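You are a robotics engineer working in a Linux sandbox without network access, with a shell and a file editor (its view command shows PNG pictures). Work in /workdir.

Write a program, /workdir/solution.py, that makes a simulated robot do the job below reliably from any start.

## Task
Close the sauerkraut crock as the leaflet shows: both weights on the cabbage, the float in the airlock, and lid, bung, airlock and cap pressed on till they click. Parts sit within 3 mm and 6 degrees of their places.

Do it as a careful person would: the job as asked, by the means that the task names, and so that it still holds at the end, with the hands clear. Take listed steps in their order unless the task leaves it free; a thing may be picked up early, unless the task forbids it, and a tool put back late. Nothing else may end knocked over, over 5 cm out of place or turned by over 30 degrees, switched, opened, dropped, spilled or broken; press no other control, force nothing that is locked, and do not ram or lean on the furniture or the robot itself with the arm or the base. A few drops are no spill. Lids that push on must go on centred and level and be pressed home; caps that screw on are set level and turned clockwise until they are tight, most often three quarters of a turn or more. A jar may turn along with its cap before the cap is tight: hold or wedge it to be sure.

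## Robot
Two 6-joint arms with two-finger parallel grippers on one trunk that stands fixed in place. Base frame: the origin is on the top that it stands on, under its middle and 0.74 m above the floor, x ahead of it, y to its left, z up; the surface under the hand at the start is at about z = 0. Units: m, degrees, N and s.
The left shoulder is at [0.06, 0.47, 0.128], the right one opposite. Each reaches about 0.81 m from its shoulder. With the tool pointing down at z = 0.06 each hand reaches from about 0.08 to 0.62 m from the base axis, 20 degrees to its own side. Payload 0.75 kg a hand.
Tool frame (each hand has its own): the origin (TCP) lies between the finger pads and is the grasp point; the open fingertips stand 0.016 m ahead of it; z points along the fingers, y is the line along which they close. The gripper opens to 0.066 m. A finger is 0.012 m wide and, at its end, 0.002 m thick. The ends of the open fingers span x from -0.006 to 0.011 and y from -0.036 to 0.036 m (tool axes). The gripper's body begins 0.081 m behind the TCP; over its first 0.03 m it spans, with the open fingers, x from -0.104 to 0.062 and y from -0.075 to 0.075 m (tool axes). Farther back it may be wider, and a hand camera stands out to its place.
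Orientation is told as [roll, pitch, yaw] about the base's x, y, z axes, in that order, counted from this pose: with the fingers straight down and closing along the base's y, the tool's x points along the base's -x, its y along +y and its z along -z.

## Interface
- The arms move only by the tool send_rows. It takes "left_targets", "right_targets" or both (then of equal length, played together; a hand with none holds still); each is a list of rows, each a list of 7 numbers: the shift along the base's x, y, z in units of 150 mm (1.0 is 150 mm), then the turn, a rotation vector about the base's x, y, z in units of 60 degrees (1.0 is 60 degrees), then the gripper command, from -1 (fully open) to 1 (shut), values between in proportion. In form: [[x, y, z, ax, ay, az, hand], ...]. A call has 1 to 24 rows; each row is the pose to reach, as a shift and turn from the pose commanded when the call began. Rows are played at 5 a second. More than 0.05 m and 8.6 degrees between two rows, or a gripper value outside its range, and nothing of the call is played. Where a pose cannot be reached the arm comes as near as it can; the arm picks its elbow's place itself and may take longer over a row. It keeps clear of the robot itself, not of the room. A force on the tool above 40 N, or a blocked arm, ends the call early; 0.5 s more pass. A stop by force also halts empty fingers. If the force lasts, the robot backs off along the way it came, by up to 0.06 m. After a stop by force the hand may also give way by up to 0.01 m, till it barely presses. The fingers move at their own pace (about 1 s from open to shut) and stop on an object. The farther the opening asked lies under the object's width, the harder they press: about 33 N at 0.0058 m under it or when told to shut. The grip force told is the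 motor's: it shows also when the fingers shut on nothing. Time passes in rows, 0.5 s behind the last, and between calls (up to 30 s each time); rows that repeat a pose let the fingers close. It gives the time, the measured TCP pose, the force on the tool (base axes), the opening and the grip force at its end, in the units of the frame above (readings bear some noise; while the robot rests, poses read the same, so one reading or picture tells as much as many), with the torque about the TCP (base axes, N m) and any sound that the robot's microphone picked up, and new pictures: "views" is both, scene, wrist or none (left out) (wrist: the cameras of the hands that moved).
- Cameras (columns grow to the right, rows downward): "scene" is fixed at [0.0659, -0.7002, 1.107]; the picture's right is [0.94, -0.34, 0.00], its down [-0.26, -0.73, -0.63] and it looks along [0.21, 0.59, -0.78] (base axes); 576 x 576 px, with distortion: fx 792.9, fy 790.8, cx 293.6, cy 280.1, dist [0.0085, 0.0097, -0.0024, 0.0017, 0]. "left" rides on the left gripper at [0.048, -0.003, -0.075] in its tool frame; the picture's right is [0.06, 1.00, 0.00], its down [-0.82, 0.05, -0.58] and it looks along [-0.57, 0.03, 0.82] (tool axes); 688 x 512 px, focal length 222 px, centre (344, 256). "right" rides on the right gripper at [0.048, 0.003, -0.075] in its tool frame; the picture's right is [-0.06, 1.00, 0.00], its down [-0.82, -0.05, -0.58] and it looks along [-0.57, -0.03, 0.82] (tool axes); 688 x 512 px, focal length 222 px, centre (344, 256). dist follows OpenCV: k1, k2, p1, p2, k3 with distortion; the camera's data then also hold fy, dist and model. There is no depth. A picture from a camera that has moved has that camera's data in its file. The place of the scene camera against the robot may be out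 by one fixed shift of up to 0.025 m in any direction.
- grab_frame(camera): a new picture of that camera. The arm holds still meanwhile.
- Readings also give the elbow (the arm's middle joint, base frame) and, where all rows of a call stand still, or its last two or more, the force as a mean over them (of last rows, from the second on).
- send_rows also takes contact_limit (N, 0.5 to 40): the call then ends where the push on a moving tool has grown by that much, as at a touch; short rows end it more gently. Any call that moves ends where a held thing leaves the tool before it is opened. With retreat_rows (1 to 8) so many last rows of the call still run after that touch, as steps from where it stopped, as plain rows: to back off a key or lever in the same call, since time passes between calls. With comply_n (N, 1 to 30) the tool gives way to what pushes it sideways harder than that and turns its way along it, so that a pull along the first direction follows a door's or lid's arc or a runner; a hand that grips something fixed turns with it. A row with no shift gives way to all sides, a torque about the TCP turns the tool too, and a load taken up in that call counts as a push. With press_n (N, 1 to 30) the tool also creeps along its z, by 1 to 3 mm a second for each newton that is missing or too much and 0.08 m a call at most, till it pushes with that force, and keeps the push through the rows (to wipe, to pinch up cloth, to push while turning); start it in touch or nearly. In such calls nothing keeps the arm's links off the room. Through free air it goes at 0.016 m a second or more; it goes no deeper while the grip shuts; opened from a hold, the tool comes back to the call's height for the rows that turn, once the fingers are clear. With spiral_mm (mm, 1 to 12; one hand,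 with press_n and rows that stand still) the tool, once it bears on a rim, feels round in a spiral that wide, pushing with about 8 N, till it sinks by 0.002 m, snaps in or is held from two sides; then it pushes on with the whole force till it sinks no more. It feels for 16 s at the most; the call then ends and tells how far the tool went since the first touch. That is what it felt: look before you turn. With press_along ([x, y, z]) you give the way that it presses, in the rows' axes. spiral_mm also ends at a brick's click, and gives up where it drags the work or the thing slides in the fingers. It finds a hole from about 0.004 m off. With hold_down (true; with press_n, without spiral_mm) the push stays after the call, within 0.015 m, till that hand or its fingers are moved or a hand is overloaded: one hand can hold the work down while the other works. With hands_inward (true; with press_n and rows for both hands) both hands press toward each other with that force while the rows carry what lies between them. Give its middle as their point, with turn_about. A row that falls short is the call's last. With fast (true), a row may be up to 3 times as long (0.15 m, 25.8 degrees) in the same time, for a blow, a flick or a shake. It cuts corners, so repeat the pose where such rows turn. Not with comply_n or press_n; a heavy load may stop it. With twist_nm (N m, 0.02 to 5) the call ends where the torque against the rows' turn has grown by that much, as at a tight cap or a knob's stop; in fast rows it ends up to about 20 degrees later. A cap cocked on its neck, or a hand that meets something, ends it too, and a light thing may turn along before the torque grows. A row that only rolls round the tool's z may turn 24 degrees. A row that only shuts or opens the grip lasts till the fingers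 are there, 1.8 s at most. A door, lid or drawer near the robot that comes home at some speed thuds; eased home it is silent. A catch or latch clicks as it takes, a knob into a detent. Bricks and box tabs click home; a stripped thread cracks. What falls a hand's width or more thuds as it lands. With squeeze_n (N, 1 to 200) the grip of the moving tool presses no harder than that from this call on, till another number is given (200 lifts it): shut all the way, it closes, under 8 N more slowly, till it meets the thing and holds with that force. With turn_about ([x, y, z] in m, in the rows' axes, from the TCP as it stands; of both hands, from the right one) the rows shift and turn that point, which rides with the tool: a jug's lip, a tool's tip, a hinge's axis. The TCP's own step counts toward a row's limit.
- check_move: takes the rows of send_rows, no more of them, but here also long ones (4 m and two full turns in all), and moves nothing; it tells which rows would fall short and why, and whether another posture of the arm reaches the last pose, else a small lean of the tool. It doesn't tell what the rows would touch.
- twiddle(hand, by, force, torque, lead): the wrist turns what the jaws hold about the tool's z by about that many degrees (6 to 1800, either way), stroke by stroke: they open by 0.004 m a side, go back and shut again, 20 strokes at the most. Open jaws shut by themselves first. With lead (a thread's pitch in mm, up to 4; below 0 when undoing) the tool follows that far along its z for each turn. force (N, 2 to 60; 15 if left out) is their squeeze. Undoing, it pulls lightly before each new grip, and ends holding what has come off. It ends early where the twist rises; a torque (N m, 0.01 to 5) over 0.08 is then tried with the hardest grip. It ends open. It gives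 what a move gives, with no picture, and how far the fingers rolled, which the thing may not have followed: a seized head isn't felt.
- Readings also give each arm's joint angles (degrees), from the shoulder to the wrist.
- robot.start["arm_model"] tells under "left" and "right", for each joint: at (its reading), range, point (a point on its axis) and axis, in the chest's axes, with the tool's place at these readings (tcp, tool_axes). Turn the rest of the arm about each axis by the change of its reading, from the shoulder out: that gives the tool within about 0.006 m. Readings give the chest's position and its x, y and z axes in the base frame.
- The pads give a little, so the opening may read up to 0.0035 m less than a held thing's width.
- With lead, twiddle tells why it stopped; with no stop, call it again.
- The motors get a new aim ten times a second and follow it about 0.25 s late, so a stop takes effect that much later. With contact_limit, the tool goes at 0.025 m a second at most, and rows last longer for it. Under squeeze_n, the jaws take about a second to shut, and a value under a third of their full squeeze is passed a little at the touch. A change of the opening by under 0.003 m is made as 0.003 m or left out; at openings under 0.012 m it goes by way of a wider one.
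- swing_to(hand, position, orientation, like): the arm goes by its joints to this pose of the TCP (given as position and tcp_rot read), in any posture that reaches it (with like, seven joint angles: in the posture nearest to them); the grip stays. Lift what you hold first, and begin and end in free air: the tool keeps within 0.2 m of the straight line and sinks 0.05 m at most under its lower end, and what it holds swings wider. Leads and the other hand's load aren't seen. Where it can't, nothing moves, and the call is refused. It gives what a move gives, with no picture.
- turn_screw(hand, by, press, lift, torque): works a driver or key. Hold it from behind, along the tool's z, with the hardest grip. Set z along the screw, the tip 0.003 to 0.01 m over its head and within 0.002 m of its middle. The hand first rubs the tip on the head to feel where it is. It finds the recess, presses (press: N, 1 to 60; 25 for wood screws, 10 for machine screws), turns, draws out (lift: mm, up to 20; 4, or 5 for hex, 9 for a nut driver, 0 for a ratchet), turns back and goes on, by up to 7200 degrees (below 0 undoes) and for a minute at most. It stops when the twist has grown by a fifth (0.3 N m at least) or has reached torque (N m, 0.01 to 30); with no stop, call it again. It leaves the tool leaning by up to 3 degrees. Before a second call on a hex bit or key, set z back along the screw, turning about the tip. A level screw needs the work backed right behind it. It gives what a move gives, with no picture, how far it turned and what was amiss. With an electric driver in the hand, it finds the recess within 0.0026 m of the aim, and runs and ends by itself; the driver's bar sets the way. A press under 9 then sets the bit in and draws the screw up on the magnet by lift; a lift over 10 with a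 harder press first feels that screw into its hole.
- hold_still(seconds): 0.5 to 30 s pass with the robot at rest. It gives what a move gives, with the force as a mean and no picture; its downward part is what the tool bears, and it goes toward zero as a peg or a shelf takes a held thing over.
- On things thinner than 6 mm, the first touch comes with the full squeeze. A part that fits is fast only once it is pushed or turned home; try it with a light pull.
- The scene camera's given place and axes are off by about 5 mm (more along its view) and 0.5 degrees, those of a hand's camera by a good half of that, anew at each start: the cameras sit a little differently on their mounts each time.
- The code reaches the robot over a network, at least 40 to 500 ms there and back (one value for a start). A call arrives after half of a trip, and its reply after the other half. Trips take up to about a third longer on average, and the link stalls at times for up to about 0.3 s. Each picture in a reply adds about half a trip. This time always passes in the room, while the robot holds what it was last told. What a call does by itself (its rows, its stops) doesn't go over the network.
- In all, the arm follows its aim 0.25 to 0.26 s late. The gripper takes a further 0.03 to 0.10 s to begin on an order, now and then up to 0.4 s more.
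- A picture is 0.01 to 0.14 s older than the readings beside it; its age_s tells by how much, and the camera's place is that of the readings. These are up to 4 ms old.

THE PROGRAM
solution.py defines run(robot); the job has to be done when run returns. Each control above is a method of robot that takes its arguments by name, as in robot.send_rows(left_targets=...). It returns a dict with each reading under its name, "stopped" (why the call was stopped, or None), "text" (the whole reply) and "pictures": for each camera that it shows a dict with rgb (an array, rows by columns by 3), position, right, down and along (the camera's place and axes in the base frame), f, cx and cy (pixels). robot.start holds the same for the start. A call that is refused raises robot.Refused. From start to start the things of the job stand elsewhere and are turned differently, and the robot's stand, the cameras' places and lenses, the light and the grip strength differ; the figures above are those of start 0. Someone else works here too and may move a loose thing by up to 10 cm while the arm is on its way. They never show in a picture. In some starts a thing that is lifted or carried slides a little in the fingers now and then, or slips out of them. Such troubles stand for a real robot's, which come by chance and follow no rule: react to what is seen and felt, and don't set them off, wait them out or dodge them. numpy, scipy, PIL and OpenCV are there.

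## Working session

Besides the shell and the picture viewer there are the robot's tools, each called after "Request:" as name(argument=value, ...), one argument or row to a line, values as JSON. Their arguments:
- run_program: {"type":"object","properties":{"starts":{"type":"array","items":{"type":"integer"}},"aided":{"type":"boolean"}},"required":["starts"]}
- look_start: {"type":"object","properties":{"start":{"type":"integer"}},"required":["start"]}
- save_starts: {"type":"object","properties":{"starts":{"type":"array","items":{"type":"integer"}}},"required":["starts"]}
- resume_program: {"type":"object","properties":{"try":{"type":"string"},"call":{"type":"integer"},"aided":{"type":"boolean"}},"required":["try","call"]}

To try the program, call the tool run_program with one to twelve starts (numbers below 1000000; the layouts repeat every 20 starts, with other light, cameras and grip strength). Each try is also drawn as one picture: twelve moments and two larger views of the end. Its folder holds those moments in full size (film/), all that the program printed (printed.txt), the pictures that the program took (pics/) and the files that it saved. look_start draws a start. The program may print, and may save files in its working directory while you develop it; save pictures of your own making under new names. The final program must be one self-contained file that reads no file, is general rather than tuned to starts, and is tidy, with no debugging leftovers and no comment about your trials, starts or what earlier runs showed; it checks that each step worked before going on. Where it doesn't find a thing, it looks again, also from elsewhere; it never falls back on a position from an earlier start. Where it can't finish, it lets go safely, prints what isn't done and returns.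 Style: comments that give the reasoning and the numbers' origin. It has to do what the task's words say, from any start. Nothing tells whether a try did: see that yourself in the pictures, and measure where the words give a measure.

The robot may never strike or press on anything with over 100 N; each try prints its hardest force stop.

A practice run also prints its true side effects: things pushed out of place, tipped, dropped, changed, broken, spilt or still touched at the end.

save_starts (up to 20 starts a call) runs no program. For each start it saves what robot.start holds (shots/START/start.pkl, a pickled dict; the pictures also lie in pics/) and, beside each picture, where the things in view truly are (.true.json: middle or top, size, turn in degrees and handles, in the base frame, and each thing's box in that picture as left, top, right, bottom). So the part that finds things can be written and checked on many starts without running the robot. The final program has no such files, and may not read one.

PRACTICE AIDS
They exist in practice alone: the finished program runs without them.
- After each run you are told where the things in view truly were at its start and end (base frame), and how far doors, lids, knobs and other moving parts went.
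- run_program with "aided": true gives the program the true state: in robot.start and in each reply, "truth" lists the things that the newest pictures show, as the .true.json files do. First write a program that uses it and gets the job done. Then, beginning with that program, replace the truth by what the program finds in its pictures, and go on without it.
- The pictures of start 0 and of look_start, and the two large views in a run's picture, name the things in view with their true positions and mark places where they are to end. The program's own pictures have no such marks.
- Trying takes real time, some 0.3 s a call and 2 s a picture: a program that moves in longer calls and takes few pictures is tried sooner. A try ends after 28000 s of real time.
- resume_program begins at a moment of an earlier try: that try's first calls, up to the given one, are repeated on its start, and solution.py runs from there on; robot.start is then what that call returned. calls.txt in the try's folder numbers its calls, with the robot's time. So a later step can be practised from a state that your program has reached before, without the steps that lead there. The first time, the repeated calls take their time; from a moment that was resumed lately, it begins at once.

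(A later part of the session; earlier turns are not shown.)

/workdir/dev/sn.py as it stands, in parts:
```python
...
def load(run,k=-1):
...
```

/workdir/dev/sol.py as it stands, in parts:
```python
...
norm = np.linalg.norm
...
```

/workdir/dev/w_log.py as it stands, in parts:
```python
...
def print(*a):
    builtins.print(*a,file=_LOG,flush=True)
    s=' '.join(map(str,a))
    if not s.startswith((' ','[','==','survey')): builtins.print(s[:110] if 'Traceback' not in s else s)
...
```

```bash
cd /workdir/dev; cat src/70_job.py
```

```text
# ---------------------------------------------------------------------------
# The job.
# ---------------------------------------------------------------------------
# The leaflet's order.  For each part: the height of the mouth that it goes into, and the heights of
# its lower end when the fingers let go and when it is in place.  They follow from the parts' sizes.
# The fingers don't fit into the airlock, so they let the float go with their tips 5 mm over its rim.
# For a part that has to click, push is the gap and the height at which the fingertips can press on it:
# beside the lid's collar, around the bung's hole, just inside the airlock's rim, on top of the cap.
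Step = namedtuple("Step", "shape mouth release seat push")
STEPS = [Step(shape, *np.multiply(heights, MM), push and tuple(np.multiply(push, MM))) for shape, heights, push in [
    (WEIGHT, (135, 98, 98), None), (WEIGHT, (135, 98, 98), None), (LID, (135, 127, 127), (66, 147)),
    (BUNG, (163, 149, 149), (22, 175)), (CUP, (175, 153, 153), (18, 222)), (FLOAT, (230, 209, 189), None),
    (CAP, (230, 217, 217), (12, 233))]]
LID_STEP, LID_TOP, TUBE_TOP = STEPS[2], 147 * MM, 222 * MM
# Where to try, along and across the camera's view, if a part catches on an edge.  The fits have 1 to
# 1.5 mm of play, so this hexagon leaves no gaps.  A picture tells the distance least well, so that comes first.
PROBES = np.array([(0, 0), (2, 0), (-2, 0), (1, 1.7), (-1, -1.7), (-1, 1.7), (1, -1.7)]) * MM
# Poses of the left hand for a look round, as (x, y, z, heading, lean); the right hand's
# are their mirror images.  They cover the table and turn every wrist joint.
SURVEY = [(0.27, 0.21, 0.28, -15, 12), (0.38, 0.2, 0.27, -125, 0), (0.22, 0.1, 0.28, 35, -10),
          (0.36, 0.22, 0.27, 110, 8), (0.34, 0.3, 0.28, -95, 20)]
CLEAR_HEIGHT = 0.28  # with the TCP this high the fingers are over the closed crock
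# A plan that costs more than this has the arm at a limit or the hand close to something.
AWKWARD = 10
# How many moves a step may take, and how often the same setback may come.
ATTEMPTS, REPEATS = 24, 5


class Missing(Setback):
    """A part has to be looked for afresh."""

    def __init__(self, part, why="isn't where it was"):
        super().__init__(f"the {part.shape.name} {why}")
        self.part = part


class Job:
    def __init__(self, robot):
        self.robot = robot
        self.world = World()
        self.arms = [Arm(robot, self.world, side) for side in SIDES]
        self.planner = Planner(self.world, self.arms)
        self.crock = Part(CROCK, shift(0.35 * X), FOUND)  # its shape grows by all that has clicked onto it
        self.fitted = []  # the parts of the steps that are done
        self.last_seen = {}  # where to begin looking for a shape that is missing
        self.rounds = Counter()  # how often each arm has looked round
        self.view = None  # the latest
        self.chosen = None  # the pose that the part in hand was taken for
        self.setback = None  # the last one, until the hands are clear of it

    # -- looking ------------------------------------------------------------

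    def view_of(self, arm, picture):
        view = View(arm.side, picture, arm.gap)
        arm.q = view.q
        arm.offsets.append(between(arm.reading, view.read_tool))
        if self.world.seat_support[arm.side] < 0.95 and arm.grip == -1 and not arm.load:
            self.world.find_fingers(view)
        self.world.aim(view)
        other = self.planner.other(arm)
        view.mask_robot(*self.world.balls(other.side, other.q, other.gap))
        view.carried = [(each.load.shape, each.tool @ each.in_hand) for each in self.arms if each.load]
        self.view = view
        return view

    def picture(self, arm):
        return self.view_of(arm, self.robot.grab_frame(camera=arm.side)["pictures"][arm.side])

    def pictures_from(self, arm, poses):
        """A picture from each pose, or from a little above it where something tall is in the way."""
        views = []
        for pose in poses:
            tools = shift(np.outer(np.arange(0.03 if arm.load else 0, 0.1, 0.01), Z)) @ pose
            q = np.clip(self.world.joints(arm.side, tools)[0], Q_LOW, Q_HIGH)
            room = self.planner.clearance(arm, q, arm.gap, self.planner.parked(self.planner.other(arm)))
            free = (room > 5 * MM) & (self.planner.room_for(tools[:, :3, 3]) > HOVER)
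            if free.any():
                self.go_to(arm, tools[free.argmax()])
                views.append(self.picture(arm))
        return views

    def look_round(self, arm):
        """Pictures of the whole table, from other places each time; the arm ends parked."""
        out, rounds = np.sign(SHOULDER[arm.side][1]), self.rounds[arm]
        self.rounds[arm] += 1
        aside = shift(carry(turn(2, 100 * DEG * rounds), 0.04 * X * min(rounds, 1)))
        views = self.pictures_from(arm, [aside @ aimed([x, out * y, z], out * heading * DEG, lean * DEG)
                                         for x, y, z, heading, lean in SURVEY])
        self.park(arm)
        return views + [self.picture(arm)]

    def look_over(self, arm, place):
        """Pictures of a place and its surroundings, with the fingers hiding a different side in each."""
        way = (place - SHOULDER[arm.side])[:2]
        position = np.r_[SHOULDER[arm.side][:2] + way * np.clip(norm(way), 0.3, 0.42) / norm(way), 0.28]
        pose = aimed(position, np.arctan2(way[1], way[0]), np.clip(2 * (norm(way) - 0.4), 0, 0.5))
        return self.pictures_from(arm, pose @ turn(2, np.array([-50, 50]) * DEG))

    def survey(self):
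        """Find the parts, calibrate both arms on them and map the rest of the table."""
        world = self.world
        views = [self.view_of(arm, self.robot.start["pictures"][arm.side]) for arm in self.arms]
        for arm in self.arms:
            self.park(arm)
        for arm in self.arms:
            views += self.look_round(arm)
        for view in views:
            world.learn_tint(view)
        # The big parts come first: with the arms calibrated on them the small ones are told more surely.
        for shape in (CROCK, LID, WEIGHT, WEIGHT, CAP, BUNG, FLOAT, CUP):
            for place in world.discover(views, shape, RESTS[shape][:1])[:1]:
                part = world.add(Part(shape, levelled(shape, place[0][2].pose, RESTS[shape]), FOUND))
                for _, view, result in place if shape in (CROCK, LID) else place[:1]:
                    world.record(view, part, result)
                world.solve()
                if shape is CUP:
                    world.check_stem(views, part)
        # Now that all is known roughly, each sighting is made again from a close guess.
        for view in views:
            world.aim(view)
            for part in world.parts:
                part.sightings = [sighting for sighting in part.sightings if sighting[1] is not view.q]
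            world.update(view, world.parts)
        world.map_table(views)
        self.crock = next((part for part in world.parts if part.shape is CROCK), self.crock)

    def search(self, shape, rests, last):
        """Find a part afresh: around the pose in which it was last seen, then all over the table.

        It may rest in one of the given ways or, after a fall, askew on something else."""
        world, views, near = self.world, [], last[:3, 3]
        arms = sorted(self.arms, key=lambda arm: norm(near - SHOULDER[arm.side]) + bool(arm.load))
        for thorough, arm in itertools.product((False, True), arms):
            views += self.look_round(arm) if thorough else self.look_over(arm, near)
            finds = [(place[0][0] - 0.1 * askew, askew, place[0][2].pose) for askew in (False, True)
                     for place in world.discover(views, shape, rests, askew)[:1]]
            # It may also be just where it was, and have been hidden or badly lit.
            prior = belief(last, shift(near), *NUDGED)
            stayed = [fit(view, shape, last, prior, world.things(view), 4) for view in views]
            finds += [(1 + result.support, False, result.pose) for result in filter(convincing, stayed)]
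            merit, askew, pose = max(finds, key=lambda find: find[0], default=(0, False, None))
            # A doubtful match will do only when the whole table has shown nothing better.
            if merit > (1.5 if thorough and arm is arms[1] else 1.7):
                part = Part(shape, pose, ASKEW) if askew else Part(shape, levelled(shape, pose, rests), FOUND)
                world.add(part)
                if shape is CUP and lies(part.pose):
                    world.check_stem(views, part)
                for view in views:
                    world.aim(view)
                    world.update(view, [part])
                # A look-alike or a picture of the part doesn't stay in place from one view to the next.
                if len(part.sightings) > 1:
                    world.map_table(views)
                    return part
                world.remove(part)
        raise Setback(f"the {shape.name} is nowhere to be seen")

    def find_crock(self):
        """Once the lid is on, the crock is known by that."""
        shape, height = (LID, LID_STEP.seat) if len(self.fitted) > 2 else (CROCK, 0.0)
        found = self.search(shape, [raised(RESTS[shape][0], height)], self.on_axis(height))
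        self.world.remove(found)
        self.relocate(self.world.add(self.crock), found.pose)

    def relocate(self, part, pose):
        """Believe a part to be at a new pose.  What lies in the crock goes with it."""
        if not part.level:
            return self.world.move(part, pose, ASKEW)
        pose = levelled(part.shape, pose, [part.anchor])
        if part is self.crock:
            for inside in set(self.fitted) & set(self.world.parts):
                self.relocate(inside, shift((pose - part.pose)[:3, 3]) @ inside.pose)
        self.world.move(part, pose, NUDGED)

    def refit_load(self, arm, view):
        """See how the part lies in the fingers now: it may have slid down or swung between the pads."""
        if arm.gap < arm.width / 2:
            raise Setback(f"the {arm.load.shape.name} slipped out of the fingers")
        shape, held, pad = arm.load.shape, view.tool @ arm.in_hand, view.tool @ shift(PAD)
        best = fit(view, shape, held, belief(held, pad, 0.3 * MM, 0.15 * DEG), [], 3)
        # Some other pose nearly always fits a little better, so a slide has to be clearly more likely.
        merit = best.support + 0.15 if best else 0
        for sunk, swung in itertools.product((0, 3, 7, 12), (0, -8, 8)) if merit < 1 else []:
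            guess = raised(pad @ turn(1, swung * DEG) @ inv(pad) @ held, -sunk * MM)
            prior = belief(guess, pad, np.array([2, 1, 2]) * MM, np.array([1, 3, 2]) * DEG)
            result, rarity = fit(view, shape, guess, prior, [], 12), 0.003 * sunk + 0.01 * abs(swung)
            if result and result.support - rarity > merit:
                best, merit = result, result.support - rarity
        # The black bung may hardly show against the fingers; then it is taken to lie as it did.
        if best and best.support > 0.4:
            arm.in_hand = inv(view.tool) @ best.pose
            view.carried = [(shape, best.pose)]

    def look(self, arm, *wanted):
        """Take a picture and bring everything in it up to date.  The wanted parts have to show."""
        world, view = self.world, self.picture(arm)
        if arm.load:
            self.refit_load(arm, view)
        for part in wanted:
            here, nearby = world.track(view, part), world.track(view, part, NUDGED if part.level else ASKEW)
            if nearby and nearby.support > (here.support + 0.08 if here else 0):
                self.relocate(part, nearby.pose)
        results = world.update(view, world.parts)
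        for part in wanted:
            if not results[part]:
                raise Missing(part)
        return view

    # -- moving -------------------------------------------------------------

    def travel(self, arm, q):
        try:
            arm.follow(self.planner.route(arm, q), pace=0.8 if arm.load else 1.0, rest=2)
        except Setback:
            self.planner.shunned.append(self.world.tool(arm.side, q))
            raise

    def go_to(self, arm, tool):
        self.park(self.planner.other(arm))
        self.travel(arm, np.clip(self.world.joints(arm.side, tool)[0], Q_LOW, Q_HIGH))

    def away(self, arm):
        return abs(arm.q - self.planner.parked(arm)).max() > 6 * DEG

    def park(self, arm):
        if self.away(arm):
            self.travel(arm, self.planner.parked(arm))

    # -- handling -----------------------------------------------------------

    def take(self, plan):
        arm, part, hold = plan.arm, plan.part, plan.hold
        arm.set_gap(hold.opening)
        self.go_to(arm, raised(part.pose @ plan.grasp, HOVER))
        view = self.look(arm, part)
        if part.shape is CUP and lies(part.pose) and self.world.check_stem([view], part):
            raise Setback("the airlock lies the other way round")
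        arm.glide(raised(part.pose @ plan.grasp, 0.6 * HOVER))
        self.look(arm, part)
        if arm.lower(part.pose @ plan.grasp, PAD, step=9 * MM) > 3 * MM:
            raise Setback(f"the fingers met something beside the {part.shape.name}")
        arm.set_gap(0, hold.squeeze)
        if not 0.65 * hold.width < arm.gap < hold.width + 5 * MM:
            raise Missing(part)
        # The pads draw the part to their middle, but it still stands on its floor.
        view = self.picture(arm)
        drawn = self.world.track(view, part, NUDGED if part.level else ASKEW)
        arm.load, arm.width, arm.in_hand = part, hold.width, inv(view.tool) @ (drawn.pose if drawn else part.pose)
        self.world.remove(part)
        arm.rise(HOVER)

    def best_goal(self, arm, goals, drop=6 * MM):
        """Of these poses for the load, and their turns about its axis, the one that the arm reaches best.

        A part that is held lower down than planned has to be let go higher up, by this drop at the most."""
        goals = (np.asarray(goals)[:, None] @ spins_of(arm.load.shape)).reshape(-1, 4, 4)
        for lift in np.arange(0, drop + MM, 2 * MM):
            costs = self.planner.effort(arm, raised(goals, lift) @ inv(arm.in_hand), arm.gap + RELEASE)
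            if np.isfinite(costs.min()):
                return raised(goals[costs.argmin()], lift)
        return None

    def let_go(self, arm, slack=RELEASE):
        """Open the fingers a little, rise clear of the part, and open them wide."""
        arm.load = None
        arm.set_gap(arm.width + slack)
        if arm.gap < arm.width + slack - 2 * MM:
            # They have opened against something, and would pull it up with them.
            arm.set_gap(arm.gap - CRACK)
        arm.rise(0.045)
        arm.set_gap(OPEN_GAP)

    def leave(self, arm, pose, spread, slack=RELEASE):
        """Let the load go, and see that it has come to rest at about this pose."""
        part = arm.load
        part.restart(pose, spread)
        self.world.add(part)
        self.let_go(arm, slack)
        self.look(arm, part)

    def set_aside(self, arm, places):
        shape, goal = arm.load.shape, self.best_goal(arm, places)
        if goal is None:
            raise Setback(f"there is no place to lay the {shape.name} down")
        self.go_to(arm, raised(goal, 0.03) @ inv(arm.in_hand))
        self.look(arm)
        if arm.lower(goal @ inv(arm.in_hand), carry(arm.in_hand, shape.middle), within=4 * MM, step=9 * MM) > 5 * MM:
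            raise Setback(f"the {shape.name} met something on its way down to the table")
        self.leave(arm, levelled(shape, arm.tool @ arm.in_hand, RESTS[shape]), NUDGED)

    # -- the leaflet's steps --------------------------------------------------

    def on_axis(self, height):
        return shift(carry(self.crock.pose, Z * height))

    def goals_for(self, step):
        """The poses in which to let the part go.  The first weight may be turned any way; the second faces it."""
        if step.shape is not WEIGHT:
            return [self.on_axis(step.release)]
        if self.fitted:
            return [self.on_axis(step.release) @ turn(2, yaw_of(self.fitted[0].pose) + np.pi)]
        return self.on_axis(step.release) @ SPINS

    def loose(self, shape):
        return [part for part in self.world.parts if part.shape is shape and part not in self.fitted]

    def sits(self, part, step, within):
        """Whether a part lies within this distance of its place, and within the task's 6 degrees less a margin."""
        facing = step.shape is WEIGHT and self.fitted and part is not self.fitted[0]
        yaw = yaw_of(self.fitted[0].pose) + np.pi if facing else yaw_of(part.pose)
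        miss = between(part.pose @ shift(part.shape.middle),
                       self.on_axis(step.seat) @ turn(2, yaw) @ shift(part.shape.middle))
        return (length_of(miss) < [within, 5 * DEG]).all()

    def plan_for(self, step):
        goals, parts = self.goals_for(step), self.loose(step.shape)
        # One that lies amiss in the crock is in the way of the other.
        parts = [part for part in parts if part.middle[2] > CABBAGE][:1] or parts
        options = [self.planner.plans(part, HOLDS[step.shape], goals) for part in parts]
        if len(options) == 2:
            # The turn of the first weight has to suit the second too.
            costs = np.minimum([[plan.cost for plan in plans] for plans in options], 2 * AWKWARD)
            totals = 1.01 * costs + np.roll(costs[::-1], len(goals) // 2, axis=1)
            return sum(options, [])[totals.argmin()]
        return min(options[0], key=lambda plan: plan.cost)

    def vantage(self, arm, hover):
        """A pose beside this one from which the crock shows past the lid.  The hand tilts only if it has to."""
        ways, tilts = np.tile(SPINS[::3, :3, 0], (3, 1)), np.repeat([0, -25 * DEG, 25 * DEG], len(SPINS[::3]))
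        tools = shift(0.18 * ways + np.outer(abs(np.sin(tilts)), Z) * LID.radius) @ hover @ turn(1, tilts)
        room = self.planner.room_for(carry(tools @ arm.in_hand, np.vstack(LID.pieces))).min(-1)
        costs = self.planner.effort(arm, tools, arm.gap) + 10 * abs(tilts) + 100 * (room < 0.025)
        view = copy.copy(self.view)
        for index, tool in enumerate(tools):
            view.tool, view.pose = tool, tool @ self.world.seat[arm.side]
            costs[index] += 2000 / (1 + view.in_sight(CROCK, self.crock.pose, [(LID, tool @ arm.in_hand)]))
        return tools[costs.argmin()] if np.isfinite(costs.min()) else hover

    def wrong_end(self, arm):
        """Note that the load's closed end is down, and return the setback that this is."""
        arm.in_hand = end_for_end(arm.in_hand, arm.load.shape.middle)
        arm.load.pose = arm.tool @ arm.in_hand
        return Setback(f"the {arm.load.shape.name} is upside down")

    def insert(self, arm, step, goal):
        """Bring the load over its seat, lower it in and, if it is a push fit, press it home."""
        part, clicks, release = arm.load, arm.clicks, goal[2, 3] - self.crock.pose[2, 3]

        def over(height, aside=(0, 0)):
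            """The tool's pose with the load at this height, and this far off the axis along the camera's view."""
            tool = self.on_axis(height) @ turn(2, yaw_of(goal)) @ inv(arm.in_hand)
            across = tool[:3, 1] * [1, 1, 0]
            return shift(aside[0] * np.cross(across, Z) + aside[1] * across) @ tool

        wanted = [self.crock]
        if step.shape is LID:
            # The lid hides the crock once it is over it, so the last look at the crock is from beside it.
            self.go_to(arm, self.vantage(arm, over(step.mouth + 0.045)))
            self.look(arm, wanted.pop())
        self.go_to(arm, over(step.mouth + 0.04))
        self.look(arm, *wanted)
        # A weight passes the rim a little towards the crock's middle, where it has room to spare.
        inset = shift(-2 * MM * goal[:3, 1] * (step.shape is WEIGHT))
        entered = max(release + 2.5 * MM, step.mouth - 0.012)
        for probe in PROBES:
            arm.lower(inset @ over(step.mouth + 7 * MM, probe), arm.in_hand[:3, 3], step=9 * MM)
            self.look(arm, *wanted)
            foot = arm.in_hand[:3, 3]
            height = entered + arm.lower(inset @ over(entered, probe), foot)
            if height < step.mouth - 3 * MM:
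                break
            arm.rise(0.025)
        else:
            if step.shape is CAP:
                raise self.wrong_end(arm)
            raise Setback(f"the {step.shape.name} keeps catching on an edge")
        # A loose part that has met something is pushed no further.
        if step.push or height < entered + 3 * MM:
            height = release + arm.lower(over(release, probe), foot, within=2 * MM if step.push else MM)
        short = height - release
        if short > 4 * MM and not step.push:
            if step.shape is FLOAT and abs(height - TUBE_TOP) < 5 * MM:
                raise self.wrong_end(arm)  # only the open end goes over the airlock's inner tube
            raise Setback(f"the {step.shape.name} doesn't go all the way in")
        if step.push and arm.clicks == clicks:
            arm.set_gap(0)
            arm.press(PAD, short + 4 * MM)
        if step.push and arm.clicks > clicks:
            self.fasten(part, step)
            self.let_go(arm)
            self.look(arm, self.crock)
        else:
            # The float falls out of a crack; any wider, the fingers could wedge in the airlock's mouth.
            self.leave(arm, self.on_axis(step.seat) @ turn(2, yaw_of(goal)), ASKEW if step.push else NUDGED,
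                       CRACK if step.shape is FLOAT else RELEASE)

    def push_home(self, part, step):
        """Press on a part with the fingertips, which can push harder than the pads can hold."""
        gap, height = step.push
        leans = np.arange(-40, 41, 10) * DEG
        # A leaning finger bears with a corner of its end.
        spots = FINGER_MIDDLE + FINGER_TIP * Z + np.outer(np.sign(leans) * PAD_ASIDE, X)
        tools = self.on_axis(height) @ SPINS[:, None] @ aimed(np.zeros(3), 0, leans) @ shift(-spots)
        costs = np.array([self.planner.effort(arm, tools, gap, [self.crock, part]) for arm in self.arms])
        if not np.isfinite(costs.min()):
            raise Setback(f"neither hand can press on the {step.shape.name}")
        side, spin, lean = np.unravel_index(costs.argmin(), costs.shape)
        arm, grip = self.arms[side], inv(self.crock.pose) @ tools[spin, lean]
        arm.set_gap(OPEN_GAP)
        self.go_to(arm, raised(self.crock.pose @ grip, 0.04))
        self.look(arm, self.crock, part)
        arm.set_gap(gap)
        clicks = arm.clicks
        short = arm.lower(self.crock.pose @ grip, spots[lean])
        if arm.clicks == clicks and short < 0.01:
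            arm.press(spots[lean], short + 6 * MM, shove=True)
        if arm.clicks == clicks:
            raise Setback(f"the {step.shape.name} doesn't click")
        self.world.remove(part)
        self.fasten(part, step)
        arm.rise(0.045)
        arm.set_gap(OPEN_GAP)
        self.look(arm, self.crock)

    def fasten(self, part, step):
        """A part that has clicked is one with the crock from now on, and what it covers can be forgotten."""
        self.world.remove(self.crock)
        for covered in set(self.fitted) & set(self.world.parts):
            self.world.remove(covered)
        self.crock.shape = self.crock.shape.topped(part.shape, step.seat)
        self.crock.restart(levelled(self.crock.shape, self.crock.pose, [np.eye(4)]), NUDGED)
        self.world.add(self.crock)
        self.fitted.append(part)

    def find_all(self, step):
        """Make sure that the crock and the parts for this step are known."""
        if self.crock not in self.world.parts:
            self.find_crock()
        held = sum(bool(arm.load) for arm in self.arms)
        while len(self.loose(step.shape)) + held < STEPS[len(self.fitted):].count(step):
            floor = step.seat if step.shape in (WEIGHT, LID) else LID_TOP
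            rests = [raised(rest, height) for height in (0, floor) for rest in RESTS[step.shape]
                     if not (upturned(rest) and step.shape in ALIKE_AT_BOTH_ENDS)]
            rests += [raised(resting(step.shape, UPRIGHT), height) for height in (step.seat, step.mouth)]
            self.search(step.shape, rests, self.last_seen.get(step.shape, self.on_axis(step.seat)))

    def fetch(self, step):
        """Take a part for this step; or, where that is awkward, first lay it somewhere better."""
        goals, plan = self.goals_for(step), self.plan_for(step)
        relay = self.planner.relay(plan.part, goals) if plan.cost > AWKWARD else plan
        if not np.isfinite(min(plan.cost, relay.cost)):
            # More pictures may show that there is room after all.
            raise Missing(plan.part, "lies where neither hand can take it to its place")
        if relay.cost < plan.cost:
            self.take(relay)
            self.look(relay.arm)
            self.set_aside(relay.arm, [relay.goal])
        else:
            self.take(plan)
            self.chosen = plan.goal

    def attempt(self, step, tries):
        """Get one move further with a step, from whatever state things are in."""
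        self.find_all(step)
        arm = next((arm for arm in self.arms if arm.load), None)
        if arm:
            self.look(arm)
            goals = [self.chosen] if step.shape is WEIGHT and not self.fitted else self.goals_for(step)
            goal = self.best_goal(arm, goals, min(6 * MM, step.mouth - step.release - 6 * MM))
            tries["insert"] += 1
            # After two goes in vain, a fresh grip may do better.
            if goal is None or tries["insert"] > 2:
                return self.set_aside(arm, self.planner.spare_places(arm.load))
            return self.insert(arm, step, goal)
        tries["insert"] = 0
        for part in self.loose(step.shape):
            # A weight is laid again if it is near the task's 3 mm.  The others are centred by what they sit in.
            if self.sits(part, step, 2.6 * MM if step.shape is WEIGHT else 6 * MM):
                if not step.push:
                    return self.fitted.append(part)
                if tries["push"] < 2:
                    tries["push"] += 1
                    return self.push_home(part, step)
        tries["push"] = 0
        return self.fetch(step)

    def recover(self, setback):
        """Note what is missing, and get the hands clear of what went wrong."""
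        if isinstance(setback, Missing) and setback.part in self.world.parts:
            self.last_seen[setback.part.shape] = setback.part.pose
            self.world.remove(setback.part)
        for arm in filter(self.away, self.arms):
            self.planner.shunned.append(arm.tool)
            arm.send([arm.aim] * 3)
            if arm.load and arm.gap < arm.width / 2:
                self.last_seen[arm.load.shape], arm.load = arm.tool @ arm.in_hand, None
            if not arm.load and arm.grip == 1:
                arm.set_gap(arm.gap + RELEASE)
            arm.rise(np.clip(CLEAR_HEIGHT - arm.tool[2, 3], 0, 0.04))
            if not arm.load:
                arm.set_gap(OPEN_GAP)

    def persist(self, action, done, limit):
        """Repeat an action, recovering from its setbacks, until it is done or clearly in vain."""
        setbacks = Counter()
        for _ in range(limit):
            if done() or max(setbacks.values(), default=0) > REPEATS:
                break
            try:
                if self.setback:
                    self.recover(self.setback)
                self.setback = None
                action()
            except (Setback, ValueError) as setback:  # the latter from a fit that has run away
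                print(f"Setback: {setback}")
                setbacks[str(setback)] += 1
                self.setback = setback
        return done()

    def withdraw(self):
        """Lay down what is still held, and park both hands."""
        for arm in self.arms:
            if arm.load:
                self.set_aside(arm, self.planner.spare_places(arm.load))
        for arm in self.arms:
            self.park(arm)

    def work(self):
        self.persist(self.survey, lambda: self.world.parts, 3)
        for number, step in enumerate(STEPS):
            tries = Counter()
            if not self.persist(lambda: self.attempt(step, tries), lambda: len(self.fitted) > number, ATTEMPTS):
                break
        clear = self.persist(self.withdraw, lambda: not any(arm.load or self.away(arm) for arm in self.arms), 4)
        undone = [f"the {step.shape.name} isn't in its place" for step in STEPS[len(self.fitted):]]
        if any(arm.popped for arm in self.arms):
            undone.append("a part that had clicked has come off again")
        if not clear:
            undone.append("the hands aren't empty and clear")
        print(f"Not done: {'; '.join(undone)}." if undone else "The crock is closed.")


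def run(robot):
    Job(robot).work()
```

View /workdir/runs/032_start414/film.png

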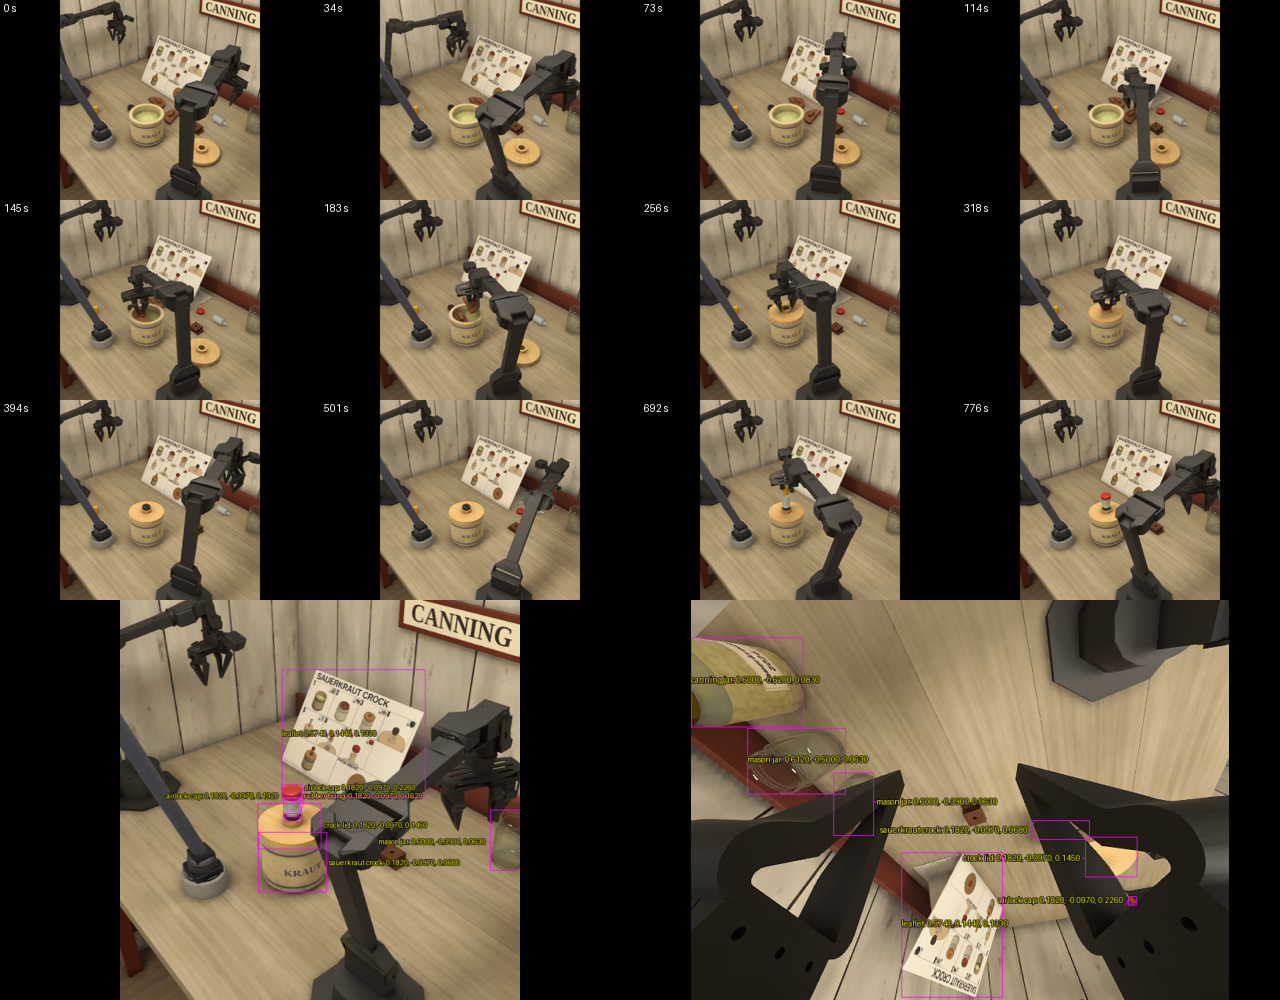

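```bash
cd /workdir/dev; cat w_log.py | head -120; cat u9.py
```

```text
import pickle, time, traceback, builtins, sys
_LOG=open('detail.txt','w')
def print(*a):
    builtins.print(*a,file=_LOG,flush=True)
    s=' '.join(map(str,a))
    if not s.startswith((' ','[','==','survey')): builtins.print(s[:110] if 'Traceback' not in s else s)
np.set_printoptions(precision=1,suppress=True,linewidth=200)
NM={CROCK:'sauerkraut crock',WEIGHT:'crock weight',LID:'crock lid',BUNG:'rubber bung',CUP:'airlock cup',FLOAT:'airlock float',CAP:'airlock cap'}
def centre(shape,pose): return carry(pose,[0,.0315,.0153]) if shape is WEIGHT else carry(pose,shape.middle)
class Rec:
    def __init__(s,robot):
        s.r=robot;s.start=robot.start;s.Refused=robot.Refused;s.log=[];s.truth=[];s.last=robot.start;s.rec('start',{},robot.start)
    def rec(s,name,kw,rep):
        d={k:v for k,v in rep.items() if k!='pictures'}
        d['pictures']={c:dict(p) for c,p in rep.get('pictures',{}).items()}
        for c,p in d['pictures'].items(): p['rgb']=cv2.imencode('.png',np.ascontiguousarray(p['rgb'][...,::-1]),[cv2.IMWRITE_PNG_COMPRESSION,1])[1]
        s.log.append((name,kw,d))
        if 'time_s' in rep: s.last=rep
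        if rep.get('truth') and d['pictures']:
            names={t['name'] for t in rep['truth']};s.truth=rep['truth']+[t for t in s.truth if t['name'] not in names]
        ex=[l for l in rep['text'].split('\n') if name!='grab_frame' and name!='start' and not l.startswith(('left_','right_','time_s','chest','left joints','right joints','truth','stops so far','head pan','stopped in'))]
        if ex or rep.get('stopped'): print(f'  [{len(s.log)-1}] {name}:',rep.get('stopped'),ex)
    def __getattr__(s,name):
        def f(**kw):
            rep=getattr(s.r,name)(**kw);s.rec(name,kw,rep);return rep
        return f
    def err(s,shape,pose):
        if shape.name=='crock': shape=CROCK
        c=centre(shape,pose);T=[t for t in s.truth if t['name']==NM[shape]]
        if not T: return ''
        t=min(T,key=lambda t:norm(c-t['centre']));return f"err{(c-t['centre'])*1e3} tilt {lean_of(pose)/DEG:.1f}/{t['tilt']}"
    def save(s): pickle.dump(s.log,open('log.pkl','wb'))
def fmt(tw): return f'{tw[:3]*1e3}mm {tw[3:]/DEG}deg'
_look=Job.look
def look(self,arm,*wanted):
    before=arm.in_hand;R=self.robot
    try: return _look(self,arm,*wanted)
    finally:
        s=f'[{len(R.log)-1}] t{R.last["time_s"]:.0f} look {arm.side[0]} gap {arm.gap*1e3:.1f}'
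        for p in wanted: s+=f' | {p.shape.name} {R.err(p.shape,p.pose)} sup {LAST.get(p) and round(LAST[p].support,2)}'
        if arm.load: s+=f' | held {arm.load.shape.name} {R.err(arm.load.shape,arm.tool@arm.in_hand)} sup {self._sup:.2f} slid {fmt(to_twist(inv(before)@arm.in_hand))}'
        print(s)
Job.look=look
LAST={}
_take=Job.take
def take(self,plan):
    print('== take',plan.part.shape.name,plan.arm.side,'ENDS'*(plan.hold is BY_ENDS),round(plan.cost,1),'lean',round(lean_of(plan.part.pose@plan.grasp@TOOL_DOWN)/DEG),'at',np.round(plan.part.middle*1e3),'to',np.round(plan.goal[:3,3]*1e3));_take(self,plan)
Job.take=take
_sits=Job.sits
def sits(self,part,step,w):
    r=_sits(self,part,step,w)
    if part.pose[2,3]>.05: print('   sits',part.shape.name,r,fmt(between(self.on_axis(step.seat),part.pose)))
    return r
Job.sits=sits
_refit=Job.refit_load
def refit(self,arm,view):
    self._sup=0;_refit(self,arm,view);p=view.tool@arm.in_hand;r=fit(view,arm.load.shape,p,belief(p,p,.1*MM,.1*DEG),[]);self._sup=r.support if r else 0
Job.refit_load=refit
_glide=Arm.glide
def glide(self,tool,*a,**k):
    _glide(self,tool,*a,**k)
    if norm(between(tool,self.tool)[:3])>.008: print(f'   glide miss {fmt(between(tool,self.tool))} F{self.force}')
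Arm.glide=glide
_lower=Arm.lower
def lower(self,tool,spot,*a,**k):
    n=len(self.robot.log);tr=[];_s=self.send
    def send(*aa,**kk):
        r=_s(*aa,**kk);tr.append(between(tool@shift(spot),self.tool@shift(spot))[:3]*1e3);return r
    self.send=send;m0=between(tool@shift(spot),self.tool@shift(spot))
    try: r=_lower(self,tool,spot,*a,**k)
    finally: del self.send
    print(f'   lower {r*1e3:.1f} from {m0[:3]*1e3} via',*tr,f'ang {between(tool,self.tool)[3:]/DEG} F{self.force}');return r
Arm.lower=lower
_press=Arm.press
def press(self,spot,*a,**k):
    t0=self.tool@shift(spot);_s=self.send
    def send(*aa,**kk):
        r=_s(*aa,**kk);print(f'     press {fmt(between(t0,self.tool@shift(spot)))} F{self.force} gap {self.gap*1e3:.1f}');return r
    self.send=send
    try: return _press(self,spot,*a,**k)
    finally: del self.send
Arm.press=press
def report(job):
    for p in job.world.parts: print('  ',p.shape.name,np.round(p.middle*1e3),len(p.sightings),job.robot.err(p.shape,p.pose))
    e=job.world.errors;sd=np.sqrt(np.diag(job.world.covariance))
    for s in SIDES:
        i=UNKNOWNS[s];print('  ',s,'dq',np.round(e[i][:6]/DEG,2).tolist(),'sd',np.round(sd[i][:6]/DEG,2).tolist(),'mount',fmt(e[i][6:12]),'base',e[i][12:]*1e3,round(job.world.seat_support[s],2))
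STATES={}
_update=World.update
def update(self,view,parts):
    r=_update(self,view,parts);LAST.update(r)
    if hasattr(view,'call'): STATES[view.call]=dict(side=view.side,pose=view.pose,tool=view.tool,gap=view.gap,masked=np.packbits(view.masked),things=[(p.shape.name+(str(round(p.shape.height*1e3)) if p.shape.name=='crock' else ''),p.pose,r.get(p) and (r[p].support,r[p].seen)) for p in self.parts],carried=[(s.name,p) for s,p in view.carried])
    return r
World.update=update
_view_of=Job.view_of
def view_of(self,arm,picture):
    v=_view_of(self,arm,picture);v.call=(len(self.robot.log)-1,arm.side);return v
Job.view_of=view_of
_save=Rec.save
def save(s): _save(s);pickle.dump(STATES,open('states.pkl','wb'))
Rec.save=save

_survey=Job.survey
def survey(self):
    t=time.process_time();_survey(self);print('survey cpu',round(time.process_time()-t),self.robot.last['time_s']);report(self)
Job.survey=survey
_relocate=Job.relocate
def relocate(self,part,pose):
    print('   relocate',part.shape.name,fmt(between(part.pose,pose)));_relocate(self,part,pose)
Job.relocate=relocate
_search=Job.search
def search(self,*a,**k):
    n=len(self.robot.log);p=_search(self,*a,**k);print(f'   found [{n}..{len(self.robot.log)-1}]',p.shape.name,'level' if p.level else 'askew',np.round(p.middle*1e3),self.robot.err(p.shape,p.pose));return p
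Job.search=search
_push=Job.push_home
def push_home(self,part,step):
    print('== push',part.shape.name);builtins.print('push',part.shape.name);_push(self,part,step)
Job.push_home=push_home
_aside=Job.set_aside
import pickle,sys,glob,numpy as np
L=pickle.load(open(glob.glob(f'/workdir/runs/{sys.argv[1]}*')[0]+'/log.pkl','rb'));s=sys.argv[4]
for i in range(int(sys.argv[2]),int(sys.argv[3])):
    n,kw,d=L[i];rows=kw.get(s+'_targets')
    print(i,n,len(rows) if rows else '',np.round(rows[-1],2).tolist() if rows else '',d.get(s+'_position'),d.get(s+'_tcp_rot'),d.get(s+'_force'),d.get(s+'_finger_gap'),d.get(s+'_grasp_force'),[l for l in d['text'].split('\n') if 'heard' in l],
      [(t['name'][-5:],t['centre'],t['tilt']) for t in d.get('truth',[]) if d['pictures'] and t['name'][-3:] in('oat','cup','lid')])
```

```bash
cd /workdir/dev; cat > x1.py <<'E'
import pickle,sys,glob,numpy as np
# when did any non-part thing move
for f in sorted(glob.glob(f'/workdir/runs/{sys.argv[1]}*/log.pkl')):
    try: L=pickle.load(open(f,'rb'))
    except Exception as e: print(f,e);continue
    last={}
    for i,(n,kw,d) in enumerate(L):
        if not d['pictures']: continue
        for t in d.get('truth') or []:
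            if t['name'] in('crock weight','crock lid','rubber bung','airlock cup','airlock float','airlock cap') or 'centre' not in t: continue
            c=np.array(t['centre']);k=t['name']
            prev=last.setdefault(k,[])
            near=[p for p in prev if np.linalg.norm(p[1]-c)<0.03]
            if near:
                p=near[0]
                if np.linalg.norm(p[1]-c)>0.0015: print(f.split('/')[-2],k,'moved between calls',p[0],i,p[1],c,t.get('turn'),p[2])
                p[0]=i;p[1]=c;p[2]=t.get('turn')
            else: prev.append([i,c,t.get('turn')])
E
python x1.py 032; ls -la ../runs/032_start414/log.pkl; ls ../runs/03[01]*/log.pkl | wc -l
```

```text
032_start414 leaflet moved between calls 368 375 [0.57  0.139 0.133] [0.574 0.144 0.133] None None
-rw-r--r-- 1 agent agent 46803255 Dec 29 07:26 ../runs/032_start414/log.pkl
16
```

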